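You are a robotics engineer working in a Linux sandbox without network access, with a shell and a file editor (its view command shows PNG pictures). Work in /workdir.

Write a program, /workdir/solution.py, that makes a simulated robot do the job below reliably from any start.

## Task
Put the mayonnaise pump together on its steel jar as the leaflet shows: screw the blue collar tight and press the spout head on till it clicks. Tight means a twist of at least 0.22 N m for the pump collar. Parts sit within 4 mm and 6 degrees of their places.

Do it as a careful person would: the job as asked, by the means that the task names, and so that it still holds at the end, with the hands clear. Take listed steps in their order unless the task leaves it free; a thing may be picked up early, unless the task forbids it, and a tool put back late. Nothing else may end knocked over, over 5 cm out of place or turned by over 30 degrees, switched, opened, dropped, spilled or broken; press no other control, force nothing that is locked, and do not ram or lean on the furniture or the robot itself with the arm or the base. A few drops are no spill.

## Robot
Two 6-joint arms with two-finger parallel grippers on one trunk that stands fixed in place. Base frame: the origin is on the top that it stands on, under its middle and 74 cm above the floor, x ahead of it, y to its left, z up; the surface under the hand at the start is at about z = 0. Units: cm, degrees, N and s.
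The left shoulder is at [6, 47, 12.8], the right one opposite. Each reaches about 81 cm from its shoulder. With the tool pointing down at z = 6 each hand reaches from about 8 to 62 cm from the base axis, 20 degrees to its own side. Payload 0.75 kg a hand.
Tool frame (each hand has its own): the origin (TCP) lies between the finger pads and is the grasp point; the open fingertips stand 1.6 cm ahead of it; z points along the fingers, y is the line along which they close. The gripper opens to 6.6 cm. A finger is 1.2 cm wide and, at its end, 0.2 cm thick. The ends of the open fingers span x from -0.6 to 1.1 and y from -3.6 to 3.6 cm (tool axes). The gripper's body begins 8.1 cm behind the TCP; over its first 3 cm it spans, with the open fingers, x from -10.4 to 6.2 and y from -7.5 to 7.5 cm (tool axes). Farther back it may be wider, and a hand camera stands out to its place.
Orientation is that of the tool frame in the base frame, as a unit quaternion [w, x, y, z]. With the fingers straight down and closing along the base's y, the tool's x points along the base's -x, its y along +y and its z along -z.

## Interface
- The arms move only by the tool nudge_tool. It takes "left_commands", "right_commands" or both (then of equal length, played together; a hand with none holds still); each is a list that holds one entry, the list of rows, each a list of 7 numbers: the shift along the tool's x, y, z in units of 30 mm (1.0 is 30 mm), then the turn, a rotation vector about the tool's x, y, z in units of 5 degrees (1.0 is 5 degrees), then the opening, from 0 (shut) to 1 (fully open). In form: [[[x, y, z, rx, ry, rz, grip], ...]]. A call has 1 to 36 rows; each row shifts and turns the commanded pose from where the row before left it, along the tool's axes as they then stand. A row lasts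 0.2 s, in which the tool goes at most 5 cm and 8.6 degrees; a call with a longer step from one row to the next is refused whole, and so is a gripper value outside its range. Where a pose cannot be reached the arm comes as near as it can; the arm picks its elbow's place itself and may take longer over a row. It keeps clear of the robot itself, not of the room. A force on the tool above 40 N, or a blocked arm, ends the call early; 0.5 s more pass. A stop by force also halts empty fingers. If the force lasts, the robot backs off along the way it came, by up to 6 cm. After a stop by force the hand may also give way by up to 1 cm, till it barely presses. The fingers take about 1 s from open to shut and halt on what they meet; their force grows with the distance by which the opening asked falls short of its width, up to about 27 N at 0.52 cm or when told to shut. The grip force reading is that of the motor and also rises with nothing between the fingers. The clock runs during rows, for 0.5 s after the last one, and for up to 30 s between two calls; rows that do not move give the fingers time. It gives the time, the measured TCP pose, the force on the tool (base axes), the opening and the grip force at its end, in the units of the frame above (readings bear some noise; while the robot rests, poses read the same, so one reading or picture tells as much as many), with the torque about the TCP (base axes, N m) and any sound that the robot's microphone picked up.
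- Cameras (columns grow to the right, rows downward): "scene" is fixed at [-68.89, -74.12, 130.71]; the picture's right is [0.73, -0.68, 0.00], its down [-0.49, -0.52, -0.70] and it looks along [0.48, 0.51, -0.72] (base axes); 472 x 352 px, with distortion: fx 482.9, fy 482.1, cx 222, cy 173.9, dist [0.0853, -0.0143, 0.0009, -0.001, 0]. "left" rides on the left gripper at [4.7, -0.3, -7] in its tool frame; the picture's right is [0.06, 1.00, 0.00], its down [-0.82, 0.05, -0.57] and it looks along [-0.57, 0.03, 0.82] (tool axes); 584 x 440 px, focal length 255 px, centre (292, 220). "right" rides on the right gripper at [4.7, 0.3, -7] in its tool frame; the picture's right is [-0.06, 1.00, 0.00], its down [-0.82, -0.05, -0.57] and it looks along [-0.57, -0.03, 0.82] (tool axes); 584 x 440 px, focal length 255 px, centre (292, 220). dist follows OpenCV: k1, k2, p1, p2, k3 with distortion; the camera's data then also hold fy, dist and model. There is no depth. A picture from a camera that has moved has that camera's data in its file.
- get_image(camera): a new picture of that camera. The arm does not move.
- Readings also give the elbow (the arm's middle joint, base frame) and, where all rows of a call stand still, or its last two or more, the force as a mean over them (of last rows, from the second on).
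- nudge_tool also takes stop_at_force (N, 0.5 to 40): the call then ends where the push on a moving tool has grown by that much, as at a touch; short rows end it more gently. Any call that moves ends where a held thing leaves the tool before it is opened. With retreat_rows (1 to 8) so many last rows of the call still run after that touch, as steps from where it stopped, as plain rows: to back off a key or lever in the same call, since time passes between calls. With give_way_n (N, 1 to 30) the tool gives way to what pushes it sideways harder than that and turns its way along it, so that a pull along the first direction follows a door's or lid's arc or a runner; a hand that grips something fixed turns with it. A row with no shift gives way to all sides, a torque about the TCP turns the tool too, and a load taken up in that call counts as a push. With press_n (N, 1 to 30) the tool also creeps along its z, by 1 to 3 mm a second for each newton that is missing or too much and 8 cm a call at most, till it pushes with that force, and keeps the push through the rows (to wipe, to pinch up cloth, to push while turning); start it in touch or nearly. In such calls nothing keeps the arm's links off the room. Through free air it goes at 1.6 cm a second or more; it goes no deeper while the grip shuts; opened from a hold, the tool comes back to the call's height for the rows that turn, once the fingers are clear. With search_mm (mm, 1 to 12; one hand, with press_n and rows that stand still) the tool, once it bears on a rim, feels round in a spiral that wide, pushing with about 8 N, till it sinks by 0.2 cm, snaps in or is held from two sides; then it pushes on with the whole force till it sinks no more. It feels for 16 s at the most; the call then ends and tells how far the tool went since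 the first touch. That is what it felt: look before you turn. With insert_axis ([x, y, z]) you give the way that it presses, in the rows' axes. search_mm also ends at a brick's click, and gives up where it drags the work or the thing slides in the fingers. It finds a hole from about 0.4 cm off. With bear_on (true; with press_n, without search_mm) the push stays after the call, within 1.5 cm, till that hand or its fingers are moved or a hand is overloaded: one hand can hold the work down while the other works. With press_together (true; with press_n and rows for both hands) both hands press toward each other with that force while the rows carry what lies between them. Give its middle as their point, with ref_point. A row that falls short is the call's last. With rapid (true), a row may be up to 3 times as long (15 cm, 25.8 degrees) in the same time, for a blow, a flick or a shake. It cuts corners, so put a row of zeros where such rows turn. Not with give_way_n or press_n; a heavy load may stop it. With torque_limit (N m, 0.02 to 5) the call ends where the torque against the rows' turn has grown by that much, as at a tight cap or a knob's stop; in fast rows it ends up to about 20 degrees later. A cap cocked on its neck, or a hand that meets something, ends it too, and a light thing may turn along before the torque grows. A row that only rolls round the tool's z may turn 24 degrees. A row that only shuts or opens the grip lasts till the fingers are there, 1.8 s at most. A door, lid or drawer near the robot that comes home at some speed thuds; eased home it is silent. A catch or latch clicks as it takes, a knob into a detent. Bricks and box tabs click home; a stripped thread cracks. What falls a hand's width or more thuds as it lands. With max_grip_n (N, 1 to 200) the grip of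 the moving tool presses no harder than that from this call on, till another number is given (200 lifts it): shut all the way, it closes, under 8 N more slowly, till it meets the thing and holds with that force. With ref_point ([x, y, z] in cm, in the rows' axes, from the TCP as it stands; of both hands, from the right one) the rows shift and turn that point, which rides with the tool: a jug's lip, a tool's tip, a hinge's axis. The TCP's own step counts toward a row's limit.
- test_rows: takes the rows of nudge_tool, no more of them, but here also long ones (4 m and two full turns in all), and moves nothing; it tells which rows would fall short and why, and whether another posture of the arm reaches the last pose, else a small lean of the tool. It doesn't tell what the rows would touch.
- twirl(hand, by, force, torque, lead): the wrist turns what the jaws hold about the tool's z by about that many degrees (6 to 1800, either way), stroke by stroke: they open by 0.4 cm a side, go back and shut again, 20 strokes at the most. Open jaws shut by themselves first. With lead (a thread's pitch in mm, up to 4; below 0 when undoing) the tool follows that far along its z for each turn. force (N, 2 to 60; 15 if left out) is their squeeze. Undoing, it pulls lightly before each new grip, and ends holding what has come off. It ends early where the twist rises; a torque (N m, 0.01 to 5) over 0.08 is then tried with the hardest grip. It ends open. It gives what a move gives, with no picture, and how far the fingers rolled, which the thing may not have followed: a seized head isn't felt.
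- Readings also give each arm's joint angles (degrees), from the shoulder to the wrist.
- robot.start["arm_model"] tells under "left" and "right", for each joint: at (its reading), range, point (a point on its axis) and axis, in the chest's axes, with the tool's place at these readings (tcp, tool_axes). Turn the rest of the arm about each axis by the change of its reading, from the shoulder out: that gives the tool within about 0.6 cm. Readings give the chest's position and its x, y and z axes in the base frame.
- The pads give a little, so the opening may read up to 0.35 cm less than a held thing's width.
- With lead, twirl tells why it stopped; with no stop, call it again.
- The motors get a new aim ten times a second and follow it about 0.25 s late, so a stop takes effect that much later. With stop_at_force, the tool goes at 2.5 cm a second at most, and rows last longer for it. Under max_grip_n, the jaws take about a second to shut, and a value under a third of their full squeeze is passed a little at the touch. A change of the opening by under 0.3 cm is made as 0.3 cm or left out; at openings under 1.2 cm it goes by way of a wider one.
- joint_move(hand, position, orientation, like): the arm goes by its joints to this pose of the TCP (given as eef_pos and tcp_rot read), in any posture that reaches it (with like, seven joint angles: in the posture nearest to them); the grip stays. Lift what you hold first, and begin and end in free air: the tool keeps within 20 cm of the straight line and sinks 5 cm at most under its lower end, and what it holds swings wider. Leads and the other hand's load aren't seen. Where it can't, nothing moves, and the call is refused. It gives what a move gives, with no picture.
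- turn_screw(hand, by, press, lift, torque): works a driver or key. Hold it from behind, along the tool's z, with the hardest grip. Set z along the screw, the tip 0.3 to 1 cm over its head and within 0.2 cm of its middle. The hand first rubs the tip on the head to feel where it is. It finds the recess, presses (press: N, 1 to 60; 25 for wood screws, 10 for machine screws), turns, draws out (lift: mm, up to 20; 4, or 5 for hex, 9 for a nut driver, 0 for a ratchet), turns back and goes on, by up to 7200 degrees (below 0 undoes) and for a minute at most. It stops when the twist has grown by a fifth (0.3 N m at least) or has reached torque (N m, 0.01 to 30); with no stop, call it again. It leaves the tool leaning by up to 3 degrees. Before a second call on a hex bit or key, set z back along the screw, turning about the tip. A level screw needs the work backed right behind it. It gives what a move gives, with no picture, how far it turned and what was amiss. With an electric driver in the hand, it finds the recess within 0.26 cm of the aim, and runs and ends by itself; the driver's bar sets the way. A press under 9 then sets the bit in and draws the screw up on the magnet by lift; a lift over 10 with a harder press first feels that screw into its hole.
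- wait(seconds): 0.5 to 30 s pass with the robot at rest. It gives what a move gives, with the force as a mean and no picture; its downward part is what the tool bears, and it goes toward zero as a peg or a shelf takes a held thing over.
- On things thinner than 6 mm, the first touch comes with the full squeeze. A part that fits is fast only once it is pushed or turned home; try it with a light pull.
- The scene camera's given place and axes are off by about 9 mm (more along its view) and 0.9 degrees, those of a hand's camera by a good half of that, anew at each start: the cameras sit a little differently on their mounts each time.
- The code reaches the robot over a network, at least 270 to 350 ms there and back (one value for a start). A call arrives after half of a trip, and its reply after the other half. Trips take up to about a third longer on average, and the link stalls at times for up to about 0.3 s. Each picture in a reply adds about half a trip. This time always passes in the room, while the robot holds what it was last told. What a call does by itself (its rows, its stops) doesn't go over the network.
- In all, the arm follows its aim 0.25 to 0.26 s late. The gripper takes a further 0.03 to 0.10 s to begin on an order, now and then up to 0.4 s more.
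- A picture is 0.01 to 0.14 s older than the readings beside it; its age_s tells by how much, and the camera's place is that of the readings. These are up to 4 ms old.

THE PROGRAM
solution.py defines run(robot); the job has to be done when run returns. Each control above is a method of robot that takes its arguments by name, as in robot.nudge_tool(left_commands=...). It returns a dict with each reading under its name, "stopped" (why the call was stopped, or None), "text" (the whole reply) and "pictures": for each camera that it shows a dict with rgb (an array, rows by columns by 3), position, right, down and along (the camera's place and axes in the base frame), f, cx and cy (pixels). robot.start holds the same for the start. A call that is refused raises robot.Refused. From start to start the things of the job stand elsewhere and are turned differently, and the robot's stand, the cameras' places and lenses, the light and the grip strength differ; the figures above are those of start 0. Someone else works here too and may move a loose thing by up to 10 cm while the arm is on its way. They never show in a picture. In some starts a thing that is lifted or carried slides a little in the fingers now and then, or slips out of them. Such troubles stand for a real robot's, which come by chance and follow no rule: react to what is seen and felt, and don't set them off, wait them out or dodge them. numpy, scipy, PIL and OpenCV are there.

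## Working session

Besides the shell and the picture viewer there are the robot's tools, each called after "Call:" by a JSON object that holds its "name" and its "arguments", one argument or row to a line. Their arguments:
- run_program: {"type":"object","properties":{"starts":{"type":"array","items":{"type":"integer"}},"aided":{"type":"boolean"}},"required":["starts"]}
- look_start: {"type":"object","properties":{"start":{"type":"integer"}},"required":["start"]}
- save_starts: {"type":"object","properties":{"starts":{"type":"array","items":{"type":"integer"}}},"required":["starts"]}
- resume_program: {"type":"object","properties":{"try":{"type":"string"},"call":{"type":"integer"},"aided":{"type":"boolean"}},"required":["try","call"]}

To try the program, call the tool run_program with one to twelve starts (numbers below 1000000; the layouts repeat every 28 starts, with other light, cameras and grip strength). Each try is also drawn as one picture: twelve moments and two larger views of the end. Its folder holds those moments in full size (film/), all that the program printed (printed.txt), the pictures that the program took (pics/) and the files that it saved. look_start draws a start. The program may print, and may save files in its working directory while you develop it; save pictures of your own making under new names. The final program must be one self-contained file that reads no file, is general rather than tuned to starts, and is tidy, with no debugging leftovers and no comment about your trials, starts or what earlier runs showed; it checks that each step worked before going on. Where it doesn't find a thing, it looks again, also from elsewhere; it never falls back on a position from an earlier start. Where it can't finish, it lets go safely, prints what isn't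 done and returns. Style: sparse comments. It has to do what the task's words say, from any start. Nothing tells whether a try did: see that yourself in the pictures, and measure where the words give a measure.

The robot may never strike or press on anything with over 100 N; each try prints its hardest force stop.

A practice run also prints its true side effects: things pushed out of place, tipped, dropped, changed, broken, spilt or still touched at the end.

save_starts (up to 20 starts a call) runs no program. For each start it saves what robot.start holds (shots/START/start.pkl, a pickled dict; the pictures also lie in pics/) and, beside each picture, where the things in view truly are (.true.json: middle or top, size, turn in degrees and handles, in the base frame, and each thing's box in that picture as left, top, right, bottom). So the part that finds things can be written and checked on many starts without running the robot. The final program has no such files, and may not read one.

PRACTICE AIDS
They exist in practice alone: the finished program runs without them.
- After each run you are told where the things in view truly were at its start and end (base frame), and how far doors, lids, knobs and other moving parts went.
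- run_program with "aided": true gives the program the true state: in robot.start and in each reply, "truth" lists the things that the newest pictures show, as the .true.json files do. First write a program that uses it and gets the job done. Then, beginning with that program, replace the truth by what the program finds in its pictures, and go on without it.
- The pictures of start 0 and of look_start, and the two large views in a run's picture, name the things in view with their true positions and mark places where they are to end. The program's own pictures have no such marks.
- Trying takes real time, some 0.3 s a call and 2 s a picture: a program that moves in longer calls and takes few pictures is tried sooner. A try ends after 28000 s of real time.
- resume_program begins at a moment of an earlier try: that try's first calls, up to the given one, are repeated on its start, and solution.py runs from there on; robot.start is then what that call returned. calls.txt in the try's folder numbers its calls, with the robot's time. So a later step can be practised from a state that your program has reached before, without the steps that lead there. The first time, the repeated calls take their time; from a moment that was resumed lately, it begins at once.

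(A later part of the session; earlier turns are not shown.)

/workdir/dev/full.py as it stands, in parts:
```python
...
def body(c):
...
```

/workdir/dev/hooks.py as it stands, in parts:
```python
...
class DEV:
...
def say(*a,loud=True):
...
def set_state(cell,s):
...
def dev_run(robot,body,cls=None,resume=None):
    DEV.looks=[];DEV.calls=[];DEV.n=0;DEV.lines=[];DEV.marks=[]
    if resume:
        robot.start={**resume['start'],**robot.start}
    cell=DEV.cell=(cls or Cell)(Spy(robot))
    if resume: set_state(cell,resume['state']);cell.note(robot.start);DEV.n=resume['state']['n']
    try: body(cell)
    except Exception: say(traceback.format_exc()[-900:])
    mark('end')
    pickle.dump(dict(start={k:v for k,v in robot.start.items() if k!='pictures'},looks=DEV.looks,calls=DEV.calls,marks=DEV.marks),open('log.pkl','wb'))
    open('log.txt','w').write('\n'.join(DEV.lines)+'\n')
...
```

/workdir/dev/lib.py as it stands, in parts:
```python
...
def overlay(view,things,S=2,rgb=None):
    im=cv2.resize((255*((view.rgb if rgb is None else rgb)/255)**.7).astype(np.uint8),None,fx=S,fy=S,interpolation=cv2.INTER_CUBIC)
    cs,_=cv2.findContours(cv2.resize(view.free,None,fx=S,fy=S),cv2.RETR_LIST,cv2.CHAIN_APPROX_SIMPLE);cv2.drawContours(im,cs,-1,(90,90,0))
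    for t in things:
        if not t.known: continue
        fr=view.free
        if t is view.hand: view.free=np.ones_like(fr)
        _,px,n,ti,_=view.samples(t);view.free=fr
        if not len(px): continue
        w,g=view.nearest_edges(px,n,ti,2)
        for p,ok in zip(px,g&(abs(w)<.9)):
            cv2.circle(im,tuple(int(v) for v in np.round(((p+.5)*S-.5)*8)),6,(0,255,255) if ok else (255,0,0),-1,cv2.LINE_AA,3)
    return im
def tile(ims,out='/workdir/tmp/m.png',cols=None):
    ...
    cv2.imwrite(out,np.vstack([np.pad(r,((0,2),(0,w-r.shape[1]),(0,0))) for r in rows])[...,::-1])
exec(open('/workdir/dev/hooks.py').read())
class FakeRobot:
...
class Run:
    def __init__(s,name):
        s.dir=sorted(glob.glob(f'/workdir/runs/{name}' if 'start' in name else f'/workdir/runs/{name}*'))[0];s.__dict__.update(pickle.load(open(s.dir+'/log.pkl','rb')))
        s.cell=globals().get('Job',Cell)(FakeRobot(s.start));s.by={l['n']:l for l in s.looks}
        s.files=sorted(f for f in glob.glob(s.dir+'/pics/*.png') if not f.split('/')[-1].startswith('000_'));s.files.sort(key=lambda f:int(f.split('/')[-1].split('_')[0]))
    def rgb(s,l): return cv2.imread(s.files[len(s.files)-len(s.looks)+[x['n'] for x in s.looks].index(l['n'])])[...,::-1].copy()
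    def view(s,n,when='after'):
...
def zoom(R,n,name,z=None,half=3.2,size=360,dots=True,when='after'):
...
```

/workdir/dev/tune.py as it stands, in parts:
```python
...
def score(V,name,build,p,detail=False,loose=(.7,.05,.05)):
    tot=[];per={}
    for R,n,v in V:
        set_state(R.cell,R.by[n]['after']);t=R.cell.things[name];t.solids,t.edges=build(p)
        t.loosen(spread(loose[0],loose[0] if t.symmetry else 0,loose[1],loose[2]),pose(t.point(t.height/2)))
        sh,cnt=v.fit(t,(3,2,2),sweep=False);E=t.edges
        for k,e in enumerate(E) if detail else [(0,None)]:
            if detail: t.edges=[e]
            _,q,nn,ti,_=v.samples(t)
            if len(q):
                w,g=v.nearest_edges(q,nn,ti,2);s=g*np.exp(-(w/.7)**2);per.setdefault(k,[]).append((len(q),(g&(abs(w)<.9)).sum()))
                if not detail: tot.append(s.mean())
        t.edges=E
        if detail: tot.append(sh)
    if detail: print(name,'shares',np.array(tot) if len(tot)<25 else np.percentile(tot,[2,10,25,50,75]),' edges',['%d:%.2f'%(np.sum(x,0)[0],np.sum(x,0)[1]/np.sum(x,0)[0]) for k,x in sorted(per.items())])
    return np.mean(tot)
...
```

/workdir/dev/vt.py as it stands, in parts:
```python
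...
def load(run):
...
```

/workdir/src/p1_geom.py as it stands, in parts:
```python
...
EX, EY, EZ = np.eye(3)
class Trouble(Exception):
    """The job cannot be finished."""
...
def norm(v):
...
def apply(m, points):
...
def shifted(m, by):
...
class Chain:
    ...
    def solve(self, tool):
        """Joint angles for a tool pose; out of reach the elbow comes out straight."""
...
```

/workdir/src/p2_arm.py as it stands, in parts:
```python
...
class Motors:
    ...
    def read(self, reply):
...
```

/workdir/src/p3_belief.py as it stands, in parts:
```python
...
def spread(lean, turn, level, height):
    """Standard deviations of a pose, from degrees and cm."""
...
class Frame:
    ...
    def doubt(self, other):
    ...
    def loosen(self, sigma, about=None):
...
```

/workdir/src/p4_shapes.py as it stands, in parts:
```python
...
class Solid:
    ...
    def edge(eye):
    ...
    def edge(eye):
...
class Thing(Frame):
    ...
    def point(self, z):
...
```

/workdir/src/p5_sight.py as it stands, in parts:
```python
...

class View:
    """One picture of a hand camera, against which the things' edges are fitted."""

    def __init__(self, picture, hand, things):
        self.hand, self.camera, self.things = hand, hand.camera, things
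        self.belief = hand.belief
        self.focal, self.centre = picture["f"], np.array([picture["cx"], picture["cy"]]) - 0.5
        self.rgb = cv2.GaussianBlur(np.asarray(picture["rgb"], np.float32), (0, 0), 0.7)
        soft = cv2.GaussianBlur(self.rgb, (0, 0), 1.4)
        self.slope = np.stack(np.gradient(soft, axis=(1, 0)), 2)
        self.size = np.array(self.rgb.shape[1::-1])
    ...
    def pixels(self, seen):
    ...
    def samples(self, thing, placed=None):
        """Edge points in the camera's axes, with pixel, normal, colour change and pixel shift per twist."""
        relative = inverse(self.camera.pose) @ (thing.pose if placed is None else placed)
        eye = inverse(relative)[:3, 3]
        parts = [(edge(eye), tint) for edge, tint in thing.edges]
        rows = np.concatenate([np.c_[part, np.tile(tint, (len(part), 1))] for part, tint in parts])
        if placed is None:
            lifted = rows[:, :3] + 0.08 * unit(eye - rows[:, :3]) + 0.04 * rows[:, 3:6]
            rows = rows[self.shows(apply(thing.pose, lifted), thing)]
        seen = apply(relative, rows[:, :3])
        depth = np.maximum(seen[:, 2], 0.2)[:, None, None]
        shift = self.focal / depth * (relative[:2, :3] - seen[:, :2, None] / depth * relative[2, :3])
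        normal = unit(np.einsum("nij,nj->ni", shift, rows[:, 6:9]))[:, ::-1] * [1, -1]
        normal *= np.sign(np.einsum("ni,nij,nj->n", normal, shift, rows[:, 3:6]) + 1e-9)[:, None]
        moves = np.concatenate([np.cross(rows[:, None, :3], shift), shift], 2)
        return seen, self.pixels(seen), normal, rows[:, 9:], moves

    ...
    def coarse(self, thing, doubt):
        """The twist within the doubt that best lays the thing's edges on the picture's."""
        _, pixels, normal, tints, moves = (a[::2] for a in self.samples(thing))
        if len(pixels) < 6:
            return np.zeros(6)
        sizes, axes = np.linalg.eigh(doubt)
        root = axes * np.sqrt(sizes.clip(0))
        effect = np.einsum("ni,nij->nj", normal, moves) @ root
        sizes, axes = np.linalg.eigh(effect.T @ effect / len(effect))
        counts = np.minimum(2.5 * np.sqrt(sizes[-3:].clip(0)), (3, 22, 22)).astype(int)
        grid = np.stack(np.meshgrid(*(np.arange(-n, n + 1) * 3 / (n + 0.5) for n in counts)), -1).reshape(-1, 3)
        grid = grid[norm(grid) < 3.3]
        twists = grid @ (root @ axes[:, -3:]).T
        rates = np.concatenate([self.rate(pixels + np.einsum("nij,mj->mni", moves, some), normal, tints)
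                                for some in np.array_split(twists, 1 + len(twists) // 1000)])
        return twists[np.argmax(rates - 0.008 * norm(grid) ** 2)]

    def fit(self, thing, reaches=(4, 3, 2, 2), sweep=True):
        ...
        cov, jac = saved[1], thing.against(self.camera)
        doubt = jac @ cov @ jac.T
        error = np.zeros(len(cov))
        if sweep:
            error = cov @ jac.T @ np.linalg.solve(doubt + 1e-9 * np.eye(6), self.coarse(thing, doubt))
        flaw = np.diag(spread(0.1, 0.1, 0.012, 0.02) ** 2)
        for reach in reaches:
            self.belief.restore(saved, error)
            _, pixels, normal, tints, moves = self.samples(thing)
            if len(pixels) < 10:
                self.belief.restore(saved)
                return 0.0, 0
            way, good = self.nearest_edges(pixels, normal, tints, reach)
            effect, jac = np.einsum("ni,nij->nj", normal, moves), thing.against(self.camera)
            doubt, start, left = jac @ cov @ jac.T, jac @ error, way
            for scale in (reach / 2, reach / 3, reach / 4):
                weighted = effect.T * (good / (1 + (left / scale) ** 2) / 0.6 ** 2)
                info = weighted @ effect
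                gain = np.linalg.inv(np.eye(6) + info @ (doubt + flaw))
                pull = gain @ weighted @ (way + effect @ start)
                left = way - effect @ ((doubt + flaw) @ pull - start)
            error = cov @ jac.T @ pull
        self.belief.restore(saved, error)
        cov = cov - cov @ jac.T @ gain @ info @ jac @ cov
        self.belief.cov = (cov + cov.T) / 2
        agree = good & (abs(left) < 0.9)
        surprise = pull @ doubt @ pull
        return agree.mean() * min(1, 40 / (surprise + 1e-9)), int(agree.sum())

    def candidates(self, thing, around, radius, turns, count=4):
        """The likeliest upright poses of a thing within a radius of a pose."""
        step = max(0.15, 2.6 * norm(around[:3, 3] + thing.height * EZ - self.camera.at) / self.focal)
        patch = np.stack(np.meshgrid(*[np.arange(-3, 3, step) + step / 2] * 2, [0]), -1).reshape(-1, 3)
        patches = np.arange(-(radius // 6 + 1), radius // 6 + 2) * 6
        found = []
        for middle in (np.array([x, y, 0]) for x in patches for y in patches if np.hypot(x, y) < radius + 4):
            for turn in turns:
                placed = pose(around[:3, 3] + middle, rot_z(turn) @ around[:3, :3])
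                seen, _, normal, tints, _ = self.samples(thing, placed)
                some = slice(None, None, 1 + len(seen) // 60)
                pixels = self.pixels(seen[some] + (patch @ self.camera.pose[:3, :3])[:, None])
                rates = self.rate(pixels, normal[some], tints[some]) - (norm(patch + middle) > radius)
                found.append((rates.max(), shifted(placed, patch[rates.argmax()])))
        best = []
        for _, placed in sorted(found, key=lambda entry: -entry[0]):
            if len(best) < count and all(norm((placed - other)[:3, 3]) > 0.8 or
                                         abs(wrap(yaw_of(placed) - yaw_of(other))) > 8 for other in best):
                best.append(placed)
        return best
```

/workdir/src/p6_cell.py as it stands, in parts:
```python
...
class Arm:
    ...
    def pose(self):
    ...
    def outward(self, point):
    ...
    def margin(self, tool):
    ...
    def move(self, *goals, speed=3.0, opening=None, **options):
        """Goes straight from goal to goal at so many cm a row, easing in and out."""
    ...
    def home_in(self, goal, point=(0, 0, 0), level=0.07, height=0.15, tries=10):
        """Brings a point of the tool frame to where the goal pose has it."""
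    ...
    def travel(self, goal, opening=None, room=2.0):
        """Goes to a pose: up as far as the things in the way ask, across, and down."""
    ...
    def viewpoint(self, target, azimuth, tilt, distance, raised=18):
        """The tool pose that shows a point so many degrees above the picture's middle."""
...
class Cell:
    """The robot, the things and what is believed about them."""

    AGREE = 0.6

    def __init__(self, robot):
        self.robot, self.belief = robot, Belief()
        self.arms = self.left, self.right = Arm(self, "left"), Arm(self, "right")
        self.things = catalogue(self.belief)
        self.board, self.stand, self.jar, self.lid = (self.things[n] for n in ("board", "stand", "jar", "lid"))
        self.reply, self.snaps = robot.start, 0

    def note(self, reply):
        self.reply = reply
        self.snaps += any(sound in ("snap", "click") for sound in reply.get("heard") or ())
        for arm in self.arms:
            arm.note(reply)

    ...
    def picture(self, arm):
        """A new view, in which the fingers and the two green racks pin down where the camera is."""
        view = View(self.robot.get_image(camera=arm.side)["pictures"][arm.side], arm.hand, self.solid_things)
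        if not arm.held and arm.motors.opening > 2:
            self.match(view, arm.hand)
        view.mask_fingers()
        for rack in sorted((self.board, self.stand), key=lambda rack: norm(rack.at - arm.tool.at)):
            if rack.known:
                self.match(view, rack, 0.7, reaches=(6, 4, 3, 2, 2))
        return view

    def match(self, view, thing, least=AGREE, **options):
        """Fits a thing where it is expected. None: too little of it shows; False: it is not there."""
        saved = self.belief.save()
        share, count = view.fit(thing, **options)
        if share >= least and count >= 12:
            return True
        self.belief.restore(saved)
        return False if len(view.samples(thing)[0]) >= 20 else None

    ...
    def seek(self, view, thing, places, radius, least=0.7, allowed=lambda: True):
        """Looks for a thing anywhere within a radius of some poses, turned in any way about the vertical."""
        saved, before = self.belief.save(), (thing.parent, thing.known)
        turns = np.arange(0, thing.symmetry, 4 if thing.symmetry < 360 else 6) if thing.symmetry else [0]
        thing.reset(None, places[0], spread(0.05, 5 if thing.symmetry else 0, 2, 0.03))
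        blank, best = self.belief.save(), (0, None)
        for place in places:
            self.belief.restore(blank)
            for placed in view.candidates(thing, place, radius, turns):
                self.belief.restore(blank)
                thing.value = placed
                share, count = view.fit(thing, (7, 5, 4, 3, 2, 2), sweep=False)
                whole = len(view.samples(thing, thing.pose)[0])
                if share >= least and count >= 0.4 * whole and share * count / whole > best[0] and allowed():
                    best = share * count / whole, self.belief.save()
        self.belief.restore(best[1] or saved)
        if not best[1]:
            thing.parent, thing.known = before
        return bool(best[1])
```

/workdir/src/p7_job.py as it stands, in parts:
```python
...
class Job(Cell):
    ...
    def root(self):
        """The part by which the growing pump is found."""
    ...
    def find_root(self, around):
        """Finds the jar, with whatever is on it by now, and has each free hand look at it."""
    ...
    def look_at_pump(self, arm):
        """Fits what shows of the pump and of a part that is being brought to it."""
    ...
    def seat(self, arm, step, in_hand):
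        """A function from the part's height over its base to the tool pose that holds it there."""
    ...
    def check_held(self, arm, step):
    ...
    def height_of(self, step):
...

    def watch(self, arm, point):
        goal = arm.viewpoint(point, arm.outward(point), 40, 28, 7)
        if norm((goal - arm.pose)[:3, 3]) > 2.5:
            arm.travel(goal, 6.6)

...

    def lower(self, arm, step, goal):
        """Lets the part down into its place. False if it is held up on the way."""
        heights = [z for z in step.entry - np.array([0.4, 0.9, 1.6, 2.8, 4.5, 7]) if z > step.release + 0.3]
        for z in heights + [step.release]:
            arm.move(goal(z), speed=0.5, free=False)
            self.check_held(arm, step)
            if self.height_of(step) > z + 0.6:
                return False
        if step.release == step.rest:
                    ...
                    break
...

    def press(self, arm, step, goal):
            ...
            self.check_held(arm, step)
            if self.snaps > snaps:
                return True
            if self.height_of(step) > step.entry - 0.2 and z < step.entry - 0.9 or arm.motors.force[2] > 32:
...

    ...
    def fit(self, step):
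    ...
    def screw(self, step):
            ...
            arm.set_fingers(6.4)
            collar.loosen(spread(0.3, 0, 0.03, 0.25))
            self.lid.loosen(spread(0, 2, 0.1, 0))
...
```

Call:
{"name": "run_program", "arguments": {
  "starts": [0,10,3],
  "aided": true
}}

```text
start 0: the program ran to its end; ended at 775 s after 380 calls; force stops 0; side effects: mayo head is still touched; picture: runs/018_start0/film.png
truly, at the start (base frame, cm): pump jar middle [16.1, 3.6, 5.2], turned -104.0 degrees; pump lid middle [19.3, 27.8, 2.5], turned -93.0 degrees; pump barrel middle [20.0, -23.0, 6.5], turned -90.0 degrees; pump spring middle [20.0, -17.0, 3.3], turned -90.0 degrees; pump plunger middle [13.5, -23.0, 3.8], turned -90.0 degrees; pump collar middle [9.4, 28.4, 1.9], turned -93.0 degrees; spout head middle [15.4, 17.5, 1.9], turned -93.0 degrees; mayonnaise pump leaflet middle [43.8, 0.6, 13.3], turned -99.0 degrees; draining stand middle [17.0, -20.0, 2.7], turned -90.0 degrees; draining board middle [16.1, 24.5, 0.4], turned -93.0 degrees
truly, at the end (base frame, cm): pump jar middle [16.1, 3.6, 5.2], turned -104.0 degrees; pump lid middle [19.0, 27.5, 17.9], turned -119.0 degrees; pump barrel middle [19.0, 27.6, 14.8], turned -90.0 degrees; pump plunger middle [18.9, 27.5, 22.1], turned -93.0 degrees; pump collar middle [19.0, 27.5, 19.7], turned -133.0 degrees; spout head middle [16.1, 29.3, 25.3], turned -123.0 degrees; draining board middle [16.1, 24.5, 0.4], turned -93.0 degrees; draining stand middle [17.0, -19.9, 2.7], turned -90.0 degrees; mayonnaise pump leaflet middle [43.8, 0.6, 13.3], turned -99.0 degrees
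[361] SOUND snap
[365] lowered head False [-0.14 -0.15  7.27] lean 3.3 F [ 0.3  3.6 20.2]
[371] find lid
[379] aceback (most recent call last):
  File "solution.py", line 1412, in dev_run
    try: body(cell)
         ~~~~^^^^^^
  File "solution.py", line 1437, in body
    try: c.assemble()
         ~~~~~~~~~~^^
  File "solution.py", line 1341, in assemble
    self.fit(step)
    ~~~~~~~~^^^^^^
  File "solution.py", line 1422, in g
    r=f(s,*a,**k)
  File "solution.py", line 1260, in fit
    goal = self.line_up(arm, step)
  File "solution.py", line 1422, in g
    r=f(s,*a,**k)
  File "solution.py", line 1213, in line_up
    self.find_root(self.root.at)
    ~~~~~~~~~~~~~~^^^^^^^^^^^^^^
  File "solution.py", line 1044, in find_root
    self.find(root, around, free, 10.3)
    ~~~~~~~~~^^^^^^^^^^^^^^^^^^^^^^^^^^
  File "solution.py", line 1422, in g
    r=f(s,*a,**k)
  File "solution.py", line 1067, in find
    raise Trouble(f"the {thing.name} was not found")
<run_path>.Trouble: the lid was not found

[379] == end t=770

start 10: the program ran to its end; ended at 759 s after 363 calls; force stops 0; side effects: mayo head is still touched; picture: runs/018_start10/film.png
truly, at the start (base frame, cm): pump jar middle [13.7, -7.4, 5.2], turned -102.0 degrees; pump lid middle [14.4, 24.9, 2.5], turned -96.0 degrees; pump barrel middle [14.5, -28.1, 6.5], turned -89.0 degrees; valve ball middle [7.8, -22.3, 2.4], turned -89.0 degrees; pump spring middle [14.3, -22.1, 3.3], turned -89.0 degrees; pump plunger middle [8.0, -28.3, 3.8], turned -89.0 degrees; pump collar middle [4.4, 25.9, 1.9], turned -96.0 degrees; spout head middle [9.9, 14.8, 1.9], turned -96.0 degrees; draining stand middle [11.4, -25.2, 2.7], turned -89.0 degrees; draining board middle [11.0, 21.7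, 0.4], turned -96.0 degrees
truly, at the end (base frame, cm): pump jar middle [13.8, -7.4, 5.2], turned -103.0 degrees; pump lid middle [18.4, 27.3, 19.7], turned -113.0 degrees; pump barrel middle [18.2, 27.6, 16.6], turned -83.0 degrees; pump plunger middle [18.8, 27.1, 23.9], turned -105.0 degrees; pump collar middle [18.6, 27.2, 21.5], turned -98.0 degrees; spout head middle [16.2, 28.6, 27.4], turned -122.0 degrees; draining stand middle [11.3, -25.1, 2.7], turned -88.0 degrees; draining board middle [10.5, 21.2, 0.4], turned -98.0 degrees; mayonnaise pump leaflet middle [34.4, 2.9, 13.3], turned -88.0 degrees
the head is not where it was
[305] find head
[309] found head [16.25 18.9   0.8 ] yaw -95.8 lean 0.0
[345] SOUND snap
[348] lowered head False [-0.16 -0.28  7.52] lean 3.4 F [-0.8  6.6 14.7]
[354] find lid
[362] aceback (most recent call last):
  File "solution.py", line 1412, in dev_run
    try: body(cell)
         ~~~~^^^^^^
  File "solution.py", line 1437, in body
    try: c.assemble()
         ~~~~~~~~~~^^
  File "solution.py", line 1341, in assemble
    self.fit(step)
    ~~~~~~~~^^^^^^
  File "solution.py", line 1422, in g
    r=f(s,*a,**k)
  File "solution.py", line 1260, in fit
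    goal = self.line_up(arm, step)
  File "solution.py", line 1422, in g
    r=f(s,*a,**k)
  File "solution.py", line 1213, in line_up
    self.find_root(self.root.at)
    ~~~~~~~~~~~~~~^^^^^^^^^^^^^^
  File "solution.py", line 1044, in find_root
    self.find(root, around, free, 10.3)
    ~~~~~~~~~^^^^^^^^^^^^^^^^^^^^^^^^^^
  File "solution.py", line 1422, in g
    r=f(s,*a,**k)
  File "solution.py", line 1067, in find
    raise Trouble(f"the {thing.name} was not found")
<run_path>.Trouble: the lid was not found

[362] == end t=755

start 3: the program ran to its end; ended at 272 s after 118 calls; force stops 0; side effects: mayo lid is still touched; picture: runs/018_start3/film.png
truly, at the start (base frame, cm): pump jar middle [19.0, 6.8, 5.2], turned -83.0 degrees; pump lid middle [19.3, 29.8, 2.5], turned -87.0 degrees; pump barrel middle [18.5, -23.2, 6.5], turned -89.0 degrees; valve ball middle [11.9, -17.3, 2.4], turned -89.0 degrees; pump spring middle [18.4, -17.2, 3.3], turned -89.0 degrees; pump plunger middle [12.0, -23.3, 3.8], turned -89.0 degrees; pump collar middle [9.3, 29.4, 1.9], turned -87.0 degrees; spout head middle [16.4, 19.2, 1.9], turned -87.0 degrees; mayonnaise pump leaflet middle [46.4, -8.6, 13.3], turned -88.0 degrees; draining board middle [16.5, 26.2, 0.4], turned -87.0 degrees; draining stand middle [15.4, -20.3, 2.7], turned -89.0 degrees
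truly, at the end (base frame, cm): pump jar middle [19.0, 6.8, 5.2], turned -83.0 degrees; pump lid middle [19.3, 6.3, 14.0], turned -84.0 degrees; valve ball middle [11.9, -17.3, 2.4], turned -89.0 degrees; pump spring middle [18.4, -17.2, 3.3], turned -89.0 degrees; pump plunger middle [12.0, -23.3, 3.8], turned -89.0 degrees; pump collar middle [9.3, 29.4, 1.9], turned -87.0 degrees; spout head middle [16.4, 19.2, 1.9], turned -87.0 degrees; draining stand middle [15.4, -20.3, 2.7], turned -89.0 degrees; draining board middle [16.5, 26.2, 0.4], turned -87.0 degrees; mayonnaise pump leaflet middle [46.4, -8.6, 13.3], turned -88.0 degrees
[57] find jar
[61] found jar [19.    6.77  0.02] yaw 7.4 lean 0.0
[78] lowered lid False [ 0.11 -0.01  9.93] lean 1.3 F [-2.   7.7 12.1]
[90] lowered lid False [ 0.09 -0.21 10.26] lean 0.8 F [-1.5  4.1  7.3]
[104] lowered lid False [ 0.08 -0.18 10.26] lean 0.9 F [-3.6  5.9  9. ]
[116] lowered lid False [ 0.11 -0.02 10.16] lean 0.6 F [-1.1  1.2  8.9]
[117] Traceback (most recent call last):
  File "solution.py", line 1412, in dev_run
    try: body(cell)
         ~~~~^^^^^^
  File "solution.py", line 1437, in body
    try: c.assemble()
         ~~~~~~~~~~^^
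  File "solution.py", line 1341, in assemble
    self.fit(step)
    ~~~~~~~~^^^^^^
  File "solution.py", line 1422, in g
    r=f(s,*a,**k)
  File "solution.py", line 1266, in fit
    raise Trouble(f"the {step.name} does not go into its place")
<run_path>.Trouble: the lid does not go into its place

[117] == end t=271
```

```bash
cd /workdir/dev; sed -n '/== lid 0/,$p' ../runs/018_start3/log.txt | cut -c1-170 | sed 's/left left hand/L h/;s/right right hand/R h/' | head -42; python3 - <<'E'
from lib import *
R=Run('018_start3')
for c in R.calls:
    if 72<c[0]<80 or 112<c[0]<117:
        t={x['name']:x for x in c[3]['truth']}
        print(c[0],[(t[k]['centre'],t[k]['yaw'],t[k]['tilt']) for k in ('pump lid','pump jar') if k in t])
E
```

```text
[40] == lid 0 t=132
[40] grasp left az -57 tilt 15 lid [19.17 30.21  0.82] yaw 3.2 lean 0.0
[42] look L h 0.95/95 board 1.00/58 stand 0.00/0 lid 0.98/102
[46] look L h 0.96/96 board 0.94/29 stand 0.00/0 lid 1.00/98
[49] look left board 1.00/33 stand 0.00/0 lid 1.00/82
[51] look left board 0.00/0 stand 0.00/0 lid 0.99/81
[54] look R h 0.92/91 stand 0.00/0 board 0.83/48 jar 0.56/27 jar 0.43/21 lid 0.94/29
[57] find jar
[59] look R h 0.96/95 stand 1.00/34 board 0.74/117 jar 0.95/61 jar 0.41/26 jar 0.95/61 jar 0.44/28 jar 0.62/40 jar 0.44/28 jar 0.61/39 jar 0.39/31
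[61] look R h 0.96/95 stand 0.00/0 board 0.97/115 jar 0.96/76
[61] found jar [19.    6.77  0.02] yaw 7.4 lean 0.0
[63] look R h 0.91/90 stand 0.00/0 board 0.96/107 jar 0.96/75 lid 0.00/0 lid 0.00/0
[65] look R h 0.92/91 stand 0.00/0 board 0.97/88 jar 0.94/74 lid 0.96/23
[69] look R h 0.92/91 stand 0.00/0 board 0.84/51 jar 0.65/32 jar 0.64/32 lid 0.94/29
[70] look left board 0.00/0 stand 1.00/16 jar 0.00/0 jar 0.00/0 lid 0.45/38 lid 0.96/80
[72] look R h 0.92/91 stand 0.00/0 board 0.81/46 jar 0.53/21 jar 0.71/20 lid 0.93/37
[73] look left board 0.00/0 stand 0.00/0 jar 0.00/0 jar 0.00/0 lid 0.96/81
[74] lined [-0.01 -0.02 10.61] lean 0.1 in hand [0.37 0.01 1.13] [-0.26 -0.   -0.97]
[78] lowered lid False [ 0.11 -0.01  9.93] lean 1.3 F [-2.   7.7 12.1]
[81] look R h 0.91/90 stand 0.00/0 board 0.79/50 jar 0.75/38 jar 0.71/36 lid 0.88/30
[82] look left board 0.00/0 stand 0.92/12 jar 0.00/0 jar 0.00/0 lid 0.99/82
[84] look R h 0.91/90 stand 0.00/0 board 0.81/48 jar 0.48/20 jar 0.63/19 lid 0.87/27 lid 0.87/27
[85] look left board 0.00/0 stand 0.00/0 jar 0.00/0 jar 0.00/0 lid 0.98/81
[88] lined [-0.   -0.05 10.58] lean 0.1 in hand [0.38 0.   1.08] [-0.23  0.01 -0.97]
[90] lowered lid False [ 0.09 -0.21 10.26] lean 0.8 F [-1.5  4.1  7.3]
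[93] look R h 0.91/90 stand 0.00/0 board 0.75/48 jar 0.76/39 jar 0.73/37 lid 0.79/27 lid 0.82/28
[94] look left board 0.00/0 stand 1.00/12 jar 0.00/0 jar 0.00/0 lid 1.00/83
[96] look R h 0.92/91 stand 0.00/0 board 0.83/49 jar 0.47/20 jar 0.62/21 lid 0.90/28
[97] look left board 0.00/0 stand 0.00/0 jar 0.00/0 jar 0.00/0 lid 0.98/81
[102] lined [-0.02 -0.06 10.63] lean 0.5 in hand [0.39 0.   1.07] [-0.23  0.02 -0.97]
[104] lowered lid False [ 0.08 -0.18 10.26] lean 0.9 F [-3.6  5.9  9. ]
[107] look R h 0.91/90 stand 0.00/0 board 0.77/49 jar 0.47/24 jar 0.84/43 lid 0.85/29 lid 0.85/29
[108] look left board 0.00/0 stand 0.92/11 jar 0.00/0 jar 0.00/0 lid 1.00/83
[110] look R h 0.91/90 stand 0.00/0 board 0.84/48 jar 0.38/16 jar 0.63/19 lid 0.87/27 lid 0.87/27
[111] look left board 0.00/0 stand 0.00/0 jar 0.00/0 jar 0.00/0 lid 0.98/81
[114] lined [ 0.03  0.02 10.63] lean 0.4 in hand [0.39 0.   1.06] [-0.24  0.02 -0.97]
[116] lowered lid False [ 0.11 -0.02 10.16] lean 0.6 F [-1.1  1.2  8.9]
[117] Traceback (most recent call last):
  File "solution.py", line 1412, in dev_run
    try: body(cell)
         ~~~~^^^^^^
  File "solution.py", line 1437, in body
74 [([19.1, 6.4, 12.2], -83.0, 0), ([19.0, 6.8, 5.2], -83.0, 0)]
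75 [([19.2, 6.5, 11.8], -83.0, 1), ([19.0, 6.8, 5.2], -83.0, 0)]
76 [([19.2, 6.5, 11.6], -83.0, 3), ([19.0, 6.7, 5.2], -83.0, 1)]
77 [([19.2, 6.5, 11.6], -83.0, 3), ([19.0, 6.7, 5.2], -83.0, 0)]
78 [([19.2, 6.4, 11.6], -83.0, 3), ([19.0, 6.7, 5.2], -83.0, 1)]
79 [([19.0, 6.6, 13.9], -83.0, 2), ([19.0, 6.8, 5.2], -83.0, 0)]
113 [([19.1, 6.3, 12.4], -83.0, 0), ([19.0, 6.8, 5.2], -83.0, 0)]
114 [([19.2, 6.3, 12.4], -83.0, 0), ([19.0, 6.8, 5.2], -83.0, 0)]
115 [([19.2, 6.2, 11.9], -83.0, 1), ([19.0, 6.8, 5.2], -83.0, 0)]
116 [([19.3, 6.2, 11.9], -84.0, 1), ([19.0, 6.8, 5.2], -83.0, 0)]
```

```bash
cd /workdir/dev; python3 - <<'E'
from lib import *
R=Run('018_start3')
tile([zoom(R,54,'jar',10,10,480),zoom(R,72,'jar',10,10,480),zoom(R,63,'jar',8,11,480)])
for n in (54,63,65,69,72):
    v=R.view(n);c=R.cell;print(n,'cam',v.camera.at,'jar',c.jar.at,'board',c.board.at,'stand',c.stand.at,'sd lid|jar',np.sqrt(np.diag(c.lid.doubt(c.jar)))[3:])
E
```

```text
54 cam [ 12.8  -18.58  21.61] jar [18.95  6.69  0.02] board [16.32 26.54  0.03] stand [ 15.51 -20.51  -0.01] sd lid|jar [0.08 0.1  0.06]
63 cam [16.11 -4.07 31.7 ] jar [19.    6.79  0.02] board [16.32 26.59  0.03] stand [ 15.55 -20.45  -0.01] sd lid|jar [0.11 0.1  0.07]
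65 cam [ 6.99 -4.52 27.97] jar [18.98  6.79  0.03] board [16.32 26.59  0.03] stand [ 15.51 -20.44  -0.02] sd lid|jar [0.08 0.08 0.05]
69 cam [ 12.6  -18.11  21.72] jar [18.97  6.81  0.03] board [16.32 26.6   0.04] stand [ 15.51 -20.42  -0.02] sd lid|jar [0.08 0.09 0.05]
72 cam [ 12.6  -18.08  21.72] jar [19.24  6.79  0.03] board [16.33 26.6   0.04] stand [ 15.53 -20.42  -0.02] sd lid|jar [0.08 0.1  0.04]
```

View /workdir/tmp/m.png

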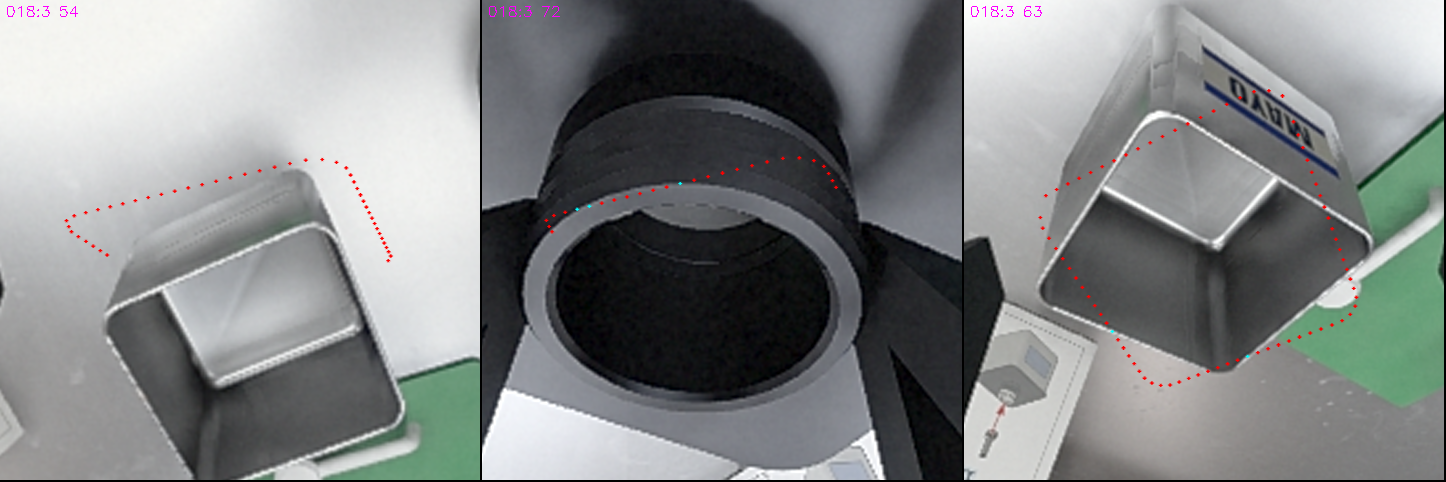

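```bash
cd /workdir/dev; sed -i "s/if not f.split('\/')\[-1\].startswith('000_'))/if not f.split('\/')[-1].startswith('000_') and 'scene' not in f)/" lib.py; python3 - <<'E'
from lib import *
R=Run('018_start3')
tile([zoom(R,54,'jar',10,10,480),zoom(R,72,'jar',10,10,480),zoom(R,72,'lid',1,10,480)])
E
```

```text
(no output)
```

View /workdir/tmp/m.png

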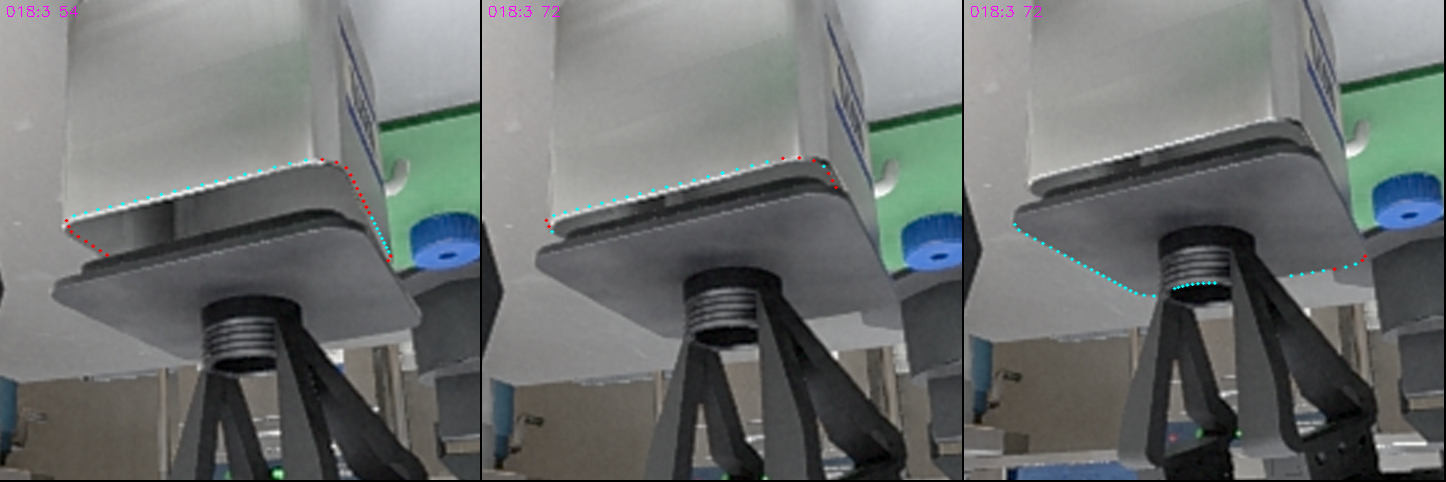

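```bash
cd /workdir/dev; cat >> hooks.py <<'E'
# log of belief operations, for offline replay
DEV.ops=[];DEV.depth=0
def _enc(x):
    if isinstance(x,(Frame,Tool)): return ('F',x.belief.frames.index(x))
    if isinstance(x,View): return ('V',)
    if isinstance(x,Arm): return ('A',x.side)
    if callable(x): return ('C',)
    return x
def _logged(cls,name):
    f=getattr(cls,name)
    def g(s,*a,**k):
        top=DEV.depth==0 and DEV.cell is not None and getattr(DEV,'live',False)
        DEV.depth+=1
        try: return f(s,*a,**k)
        finally:
            DEV.depth-=1
            if top: DEV.ops.append((DEV.n,name,_enc(s) if not isinstance(s,Cell) else None,[_enc(x) for x in a],{u:_enc(v) for u,v in k.items()},
                dict(known=[getattr(t,'known',None) for t in DEV.cell.belief.frames],held=[x.held and x.held.name for x in DEV.cell.arms],done=list(DEV.cell.done))))
    setattr(cls,name,g)
for _c,_ns in ((Frame,('attach','loosen','turn')),(Thing,('reset',)),(Cell,('picture','match','track')),(Job,('seek_loose','read_stand','look_at_pump','look_at_held'))):
    for _n in _ns: _logged(_c,_n)
E
python3 - <<'E'
s=open('hooks.py').read()
s=s.replace("    try: body(cell)\n    except Exception: say(traceback.format_exc()[-900:])","    DEV.ops=[];DEV.live=True\n    try: body(cell)\n    except Trouble as e: say('TROUBLE',e)\n    except Exception: say(traceback.format_exc()[-500:])")
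s=s.replace("marks=DEV.marks)","marks=DEV.marks,ops=DEV.ops)")
open('hooks.py','w').write(s)
E
cat >> lib.py <<'E'
TN=dict(jar='pump jar',lid='pump lid',barrel='pump barrel',ball='valve ball',spring='pump spring',plunger='pump plunger',collar='pump collar',head='spout head',board='draining board',stand='draining stand')
def truths(R):
    "newest known truth of each thing after call n"
    ev=sorted([(c[0],c[3].get('truth')) for c in R.calls]+[(l['n'],l['truth']) for l in R.looks],key=lambda e:e[0]);out={};cur={}
    for n,t in ev:
        cur={**cur,**{x['name']:dict(x,n=n) for x in t or []}};out[n]=cur
    return out
def middle(t): return apply(t.pose,[0,-3.35,1.05] if t.name=='head' else [0,0,dict(ball=.8).get(t.name,t.height/2)])
def err(c,tr,a,b):
    if TN[a] not in tr or TN[b] not in tr: return np.full(3,np.nan)
    return middle(c.things[a])-middle(c.things[b])-(np.array(tr[TN[a]]['centre'])-tr[TN[b]]['centre'])
E
python3 - <<'E'
from lib import *
for r in ('018_start0','018_start10','018_start3'):
    R=Run(r);T=truths(R);L=open(R.dir+'/log.txt').read().split('\n');print(r)
    for line in L:
        if ' lined ' in line:
            n=int(line[1:line.index(']')]);l=[l for l in R.looks if l['n']<=n][-1];set_state(R.cell,l['after']);h=[a.held.name for a in R.cell.arms if a.held][0]
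            print(' ',n,h,err(R.cell,T[l['n']],h,'jar' if h=='lid' else 'lid'),end=';')
    print()
E
grep -E "lowered|stroke|grasp|lined" ../runs/018_start10/log.txt | cut -c1-150
```

```text
018_start0
  71 lid [-0.09  0.04  0.24];  107 barrel [ 0.02  0.23 -0.53];  142 ball [-0.    0.11 -0.05];  175 spring [-0.07  0.1  -0.03];  215 plunger [-0.06 -0.02  0.05];  256 collar [-0.04 -0.04 -0.02];  355 head [-0.01  0.01 -0.07];
018_start10
  60 lid [-0.1   0.19  0.12];  89 barrel [ 0.05  0.09 -0.07];  130 ball [0.04 0.02 0.05];  156 spring [ 0.02  0.14 -0.09];  188 plunger [ 0.04 -0.07  0.09];  217 collar [0.03 0.02 0.03];  338 head [ 0.09  0.09 -0.05];
018_start3
  74 lid [-0.15  0.33  0.12];  88 lid [-0.18  0.42  0.09];  102 lid [-0.4   0.53  0.02];  114 lid [-0.12  0.53 -0.01];
[40] grasp left az -66 tilt 15 lid [14.22 24.91  0.82] yaw 84.1 lean 0.0
[60] lined [-0.01  0.05 10.61] lean 0.2 in hand [0.24 0.   0.7 ] [-0.26 -0.01 -0.97]
[63] lowered lid True [0.01 0.05 9.56] lean 0.1 F [ 0.6 -5.3  4.2]
[69] grasp right az 61 tilt 20 barrel [ 14.18 -28.67   0.76] yaw -88.7 lean 0.0
[89] lined [0.05 0.01 3.65] lean 0.3 in hand [ 0.27 -0.03  0.86] [-0.34 -0.01 -0.94]
[96] lowered barrel True [-0.16 -0.12 -6.26] lean 0.1 F [ 1.  -3.9  0. ]
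[102] grasp right az 71 tilt 20 ball [  7.46 -22.67   1.56] yaw -88.8 lean 0.0
[130] lined [-0.02 -0.02 11.54] lean 0.4 in hand [ 0.11 -0.    0.69] [-0.34  0.01 -0.94]
[131] lowered ball True [ 0.03 -0.01 11.45] lean 0.3 F [1.2 3.5 0.8]
[137] grasp right az 71 tilt 20 spring [ 14.06 -22.45   0.75] yaw -88.8 lean 0.0
[156] lined [ 0.05  0.01 11.64] lean 0.3 in hand [ 0.32 -0.05  0.78] [-0.33  0.   -0.94]
[160] lowered spring True [-0.32  0.2   8.88] lean 0.7 F [-0.3  1.8  1.8]
[166] grasp right az 81 tilt 20 plunger [  7.68 -28.55   0.75] yaw -88.7 lean 0.0
[188] lined [ 0.01  0.02 11.56] lean 0.2 in hand [ 0.31 -0.01  0.65] [-0.34 -0.   -0.94]
[192] lowered plunger True [-0.19  0.11 10.05] lean 0.6 F [1.  1.9 4.5]
[198] grasp left az -100 tilt 10 collar [ 4.17 26.17  0.78] yaw -0.0 lean 0.0
[217] lined [ 0.17 -0.17  7.26] lean 0.5 in hand [0.27 0.   0.66] [-0.19  0.   -0.98]
[223] lowered collar True [0.06 0.02 3.28] lean 0.6 F [-1.2 11.  -3.6]
[252] stroke False q5 159 tq 0.15 [-0.02  0.    3.21] lean 0.2 lid [13.43 -7.71  9.55] yaw 77.5 lean 0.2
[266] stroke False q5 160 tq 0.12 [-0.03 -0.02  2.95] lean 0.8 lid [13.5  -7.73  9.55] yaw 76.8 lean 0.2
[279] stroke False q5 160 tq -0.02 [-0.03 -0.01  2.68] lean 1.3 lid [13.47 -7.78  9.55] yaw 77.0 lean 0.2
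[298] stroke True q5 -21 tq 0.49 [-0.04 -0.01  2.42] lean 1.7 lid [13.42 -7.71  9.55] yaw 76.8 lean 0.2
[302] grasp left az -37 tilt 15 head [13.1  14.52  0.8 ] yaw -96.6 lean 0.0
[309] grasp left az -36 tilt 15 head [16.25 18.9   0.8 ] yaw -95.8 lean 0.0
[338] lined [ 0.14 -0.09  8.82] lean 0.2 in hand [0.64 0.02 0.54] [-0.26 -0.02 -0.97]
[348] lowered head False [-0.16 -0.28  7.52] lean 3.4 F [-0.8  6.6 14.7]
```

```bash
cd /workdir; python3 - <<'E'
s=open('src/p5_sight.py').read()
s=s.replace('''class View:
    """One picture of a hand camera, against which the things' edges are fitted."""
''','''# Edge points: place in the camera's axes, pixel, normal, colour change, pixel shift per twist, edge's number.
Samples = namedtuple("Samples", "seen pixels normal tints moves edge")


class View:
    """One picture of a hand camera, against which the things' edges are fitted."""

    SCATTER, EDGE_BIAS, SHIFT_BIAS = 0.6, 0.4, 0.2
''')
s=s.replace('''        """Edge points in the camera's axes, with pixel, normal, colour change and pixel shift per twist."""
''','''        """The thing's edge points that show; for a trial pose, all of them."""
''')
s=s.replace('''        parts = [(edge(eye), tint) for edge, tint in thing.edges]
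        rows = np.concatenate([np.c_[part, np.tile(tint, (len(part), 1))] for part, tint in parts])
''','''        parts = [(edge(eye), (*tint, k)) for k, (edge, tint) in enumerate(thing.edges)]
        rows = np.concatenate([np.c_[part, np.tile(tags, (len(part), 1))] for part, tags in parts])
''')
s=s.replace("return seen, self.pixels(seen), normal, rows[:, 9:], moves","return Samples(seen, self.pixels(seen), normal, rows[:, 9:12], moves, rows[:, 12])")
s=s.replace("_, pixels, normal, tints, moves = (a[::2] for a in self.samples(thing))","_, pixels, normal, tints, moves, _ = (a[::2] for a in self.samples(thing))")
s=s.replace("            _, pixels, normal, tints, moves = self.samples(thing)\n","            _, pixels, normal, tints, moves, edge = self.samples(thing)\n")
s=s.replace("seen, _, normal, tints, _ = self.samples(thing, placed)","seen, _, normal, tints, *_ = self.samples(thing, placed)")
s=s.replace('''            for scale in (reach / 2, reach / 3, reach / 4):
                weighted = effect.T * (good / (1 + (left / scale) ** 2) / 0.6 ** 2)
                info''','''            biases = np.c_[self.EDGE_BIAS * (edge[:, None] == np.unique(edge)), self.SHIFT_BIAS * normal]
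            for scale in (reach / 2, reach / 3, reach / 4):
                weight = good / (1 + (left / scale) ** 2) / self.SCATTER ** 2
                blame = np.linalg.solve(np.eye(biases.shape[1]) + (biases.T * weight) @ biases, biases.T * weight)
                weighted = effect.T * weight - (effect.T * weight) @ biases @ blame
                info''')
s=s.replace('''                left = way - effect @ ((doubt + flaw) @ pull - start)
''','''                left = way - effect @ ((doubt + flaw) @ pull - start)
                left -= (biases @ blame @ left).clip(-0.6, 0.6)
''')
open('src/p5_sight.py','w').write(s)

s=open('src/p6_cell.py').read()
s=s.replace('''        self.snaps += any(sound in ("snap", "click") for sound in reply.get("heard") or ())''','''        self.snaps += any(sound in str(reply.get("heard")) for sound in ("snap", "click"))''')
s=s.replace('''            if rack.known:
                self.match(view, rack''','''            if rack.known and norm(rack.at - view.camera.at) < self.RANGE:
                self.match(view, rack''').replace("    AGREE = 0.6\n","    AGREE, RANGE = 0.6, 45\n")
s=s.replace("len(view.samples(thing)[0])","len(view.samples(thing).seen)").replace("len(view.samples(thing, thing.pose)[0])","len(view.samples(thing, thing.pose).seen)")
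open('src/p6_cell.py','w').write(s)

s=open('src/p7_job.py').read()
a=s.index("    def watch(self");b=s.index("    def lower(self")
s=s[:a]+'''    def watch(self, arm, point, aside=0, tilt=35):
        goal = arm.viewpoint(point, arm.outward(point) + aside * arm.sign, tilt, 28, 8)
        if norm((goal - arm.pose)[:3, 3]) > 2.5:
            arm.travel(goal, 6.6)

    def line_up(self, arm, step):
        """Brings the held part to just over its place, as both cameras see it."""
        part, base, other = arm.held, self.things[step.base], self.other(arm)
        for _ in range(4):
            goal = self.seat(arm, step, lambda: part.value)
            spot = base.point(max(step.entry, 6 * (base is self.lid)) + 1)
            self.watch(other, spot)
            arm.travel(goal(max(step.entry, 8.8 * (step.name == "collar")) + 2.5))
            self.check_held(arm, step)
            part.loosen(spread(0.5, 0.5 if part.symmetry else 0, 0.03, 0.03), pose(part.point(step.grip)))
            if self.look_at_pump(other) is not False:
                self.look_at_pump(arm)
                self.watch(other, spot, 42, 30)
                if step.name == "lid":
                    self.look_at_pump(other)
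                arm.move(goal(step.entry + 0.8), speed=1)
                self.check_held(arm, step)
                if self.look_at_pump(other) is not False:
                    self.look_at_pump(arm)
                    arm.home_in(goal(step.entry + 0.25), part.value[:3, 3], 0.06)
                    return goal
            arm.move(shifted(arm.pose, 3 * EZ), speed=1)
            self.find_root(self.root.at)
        raise Trouble("the jar does not stay in its place")

'''+s[b:]
s=s.replace("collar.loosen(spread(0.3, 0, 0.03, 0.25))","collar.loosen(spread(0, 0, 0.02, 0.25))")
s=s.replace('''            if self.snaps > snaps:
                return True''','''            if self.snaps > snaps or self.height_of(step) < step.rest + 0.1:
                return True''')
open('src/p7_job.py','w').write(s)
E
sed -i 's/_,px,n,ti,_=view.samples(t)/_,px,n,ti,*_=view.samples(t)/; s/_,q,nn,ti,_=v.samples(t)/_,q,nn,ti,*_=v.samples(t)/' dev/lib.py dev/tune.py; dev/mk.sh dev/full.py; cd dev; python3 - <<'E'
from lib import *
R=Run('018_start3');c=R.cell
for n in (42,54,72):
    v=R.view(n,'before');print([(k,v.fit(c.things[k])) for k in ('board','jar','lid')])
for arm in c.arms:
  for p in ([13,-8,11],[19,7,11],[13,7,18],[19,-8,18]):
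    p=np.array(p,float);print(arm.side,p,[round(arm.margin(arm.viewpoint(p,arm.outward(p)+a*arm.sign,t,28,8))) for a,t in ((0,35),(42,30))],arm.viewpoint(p,arm.outward(p)+42*arm.sign,30,28,8)[:3,3])
E
```

```text
[('board', (np.float64(1.0), 59)), ('jar', (np.float64(0.9302325581395349), 40)), ('lid', (np.float64(0.9519230769230769), 99))]
[('board', (np.float64(0.8596491228070176), 49)), ('jar', (np.float64(0.6875), 33)), ('lid', (np.float64(0.9354838709677419), 29))]
[('board', (np.float64(0.8421052631578947), 48)), ('jar', (np.float64(0.725), 29)), ('lid', (np.float64(0.9210526315789473), 35))]
left [13. -8. 11.] [30, 46] [ 0.41  2.85 23.1 ]
left [19.  7. 11.] [34, 43] [ 4.6 15.3 23.1]
left [13.  7. 18.] [47, 30] [-0.09 17.25 30.1 ]
left [19. -8. 18.] [44, 34] [ 5.33  1.46 30.1 ]
right [13. -8. 11.] [32, 41] [ -0.48 -18.2   23.17]
right [19.  7. 11.] [31, 46] [ 4.95 -2.39 23.17]
right [13.  7. 18.] [44, 34] [ 0.04 -3.84 30.17]
right [19. -8. 18.] [48, 30] [  4.2  -16.16  30.17]
```

```bash
cd /workdir/dev; python3 - <<'E'
import numpy as np,json
for f in ('../start0/pics/000_scene.json',):
    j=json.load(open(f));P=np.array(j['position']);r,d,a=(np.array(j[k]) for k in('right','down','along'))
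    for u,v in ((220,215),(212,200),(175,165),(163,110),(160,90),(180,65),(195,72)):
        ray=a+r*(u-222)/483+d*(v-174)/482;print((u,v),(P-ray*P[1]/ray[1]).round(1))
E
```

```text
(220, 215) [-0.2  0.   6.8]
(212, 200) [-3.6  0.  17. ]
(175, 165) [-16.3   0.   41. ]
(163, 110) [-18.2   0.   60.4]
(160, 90) [-18.4   0.   66.2]
(180, 65) [-12.2   0.   69.9]
(195, 72) [-8.   0.  66.1]
```

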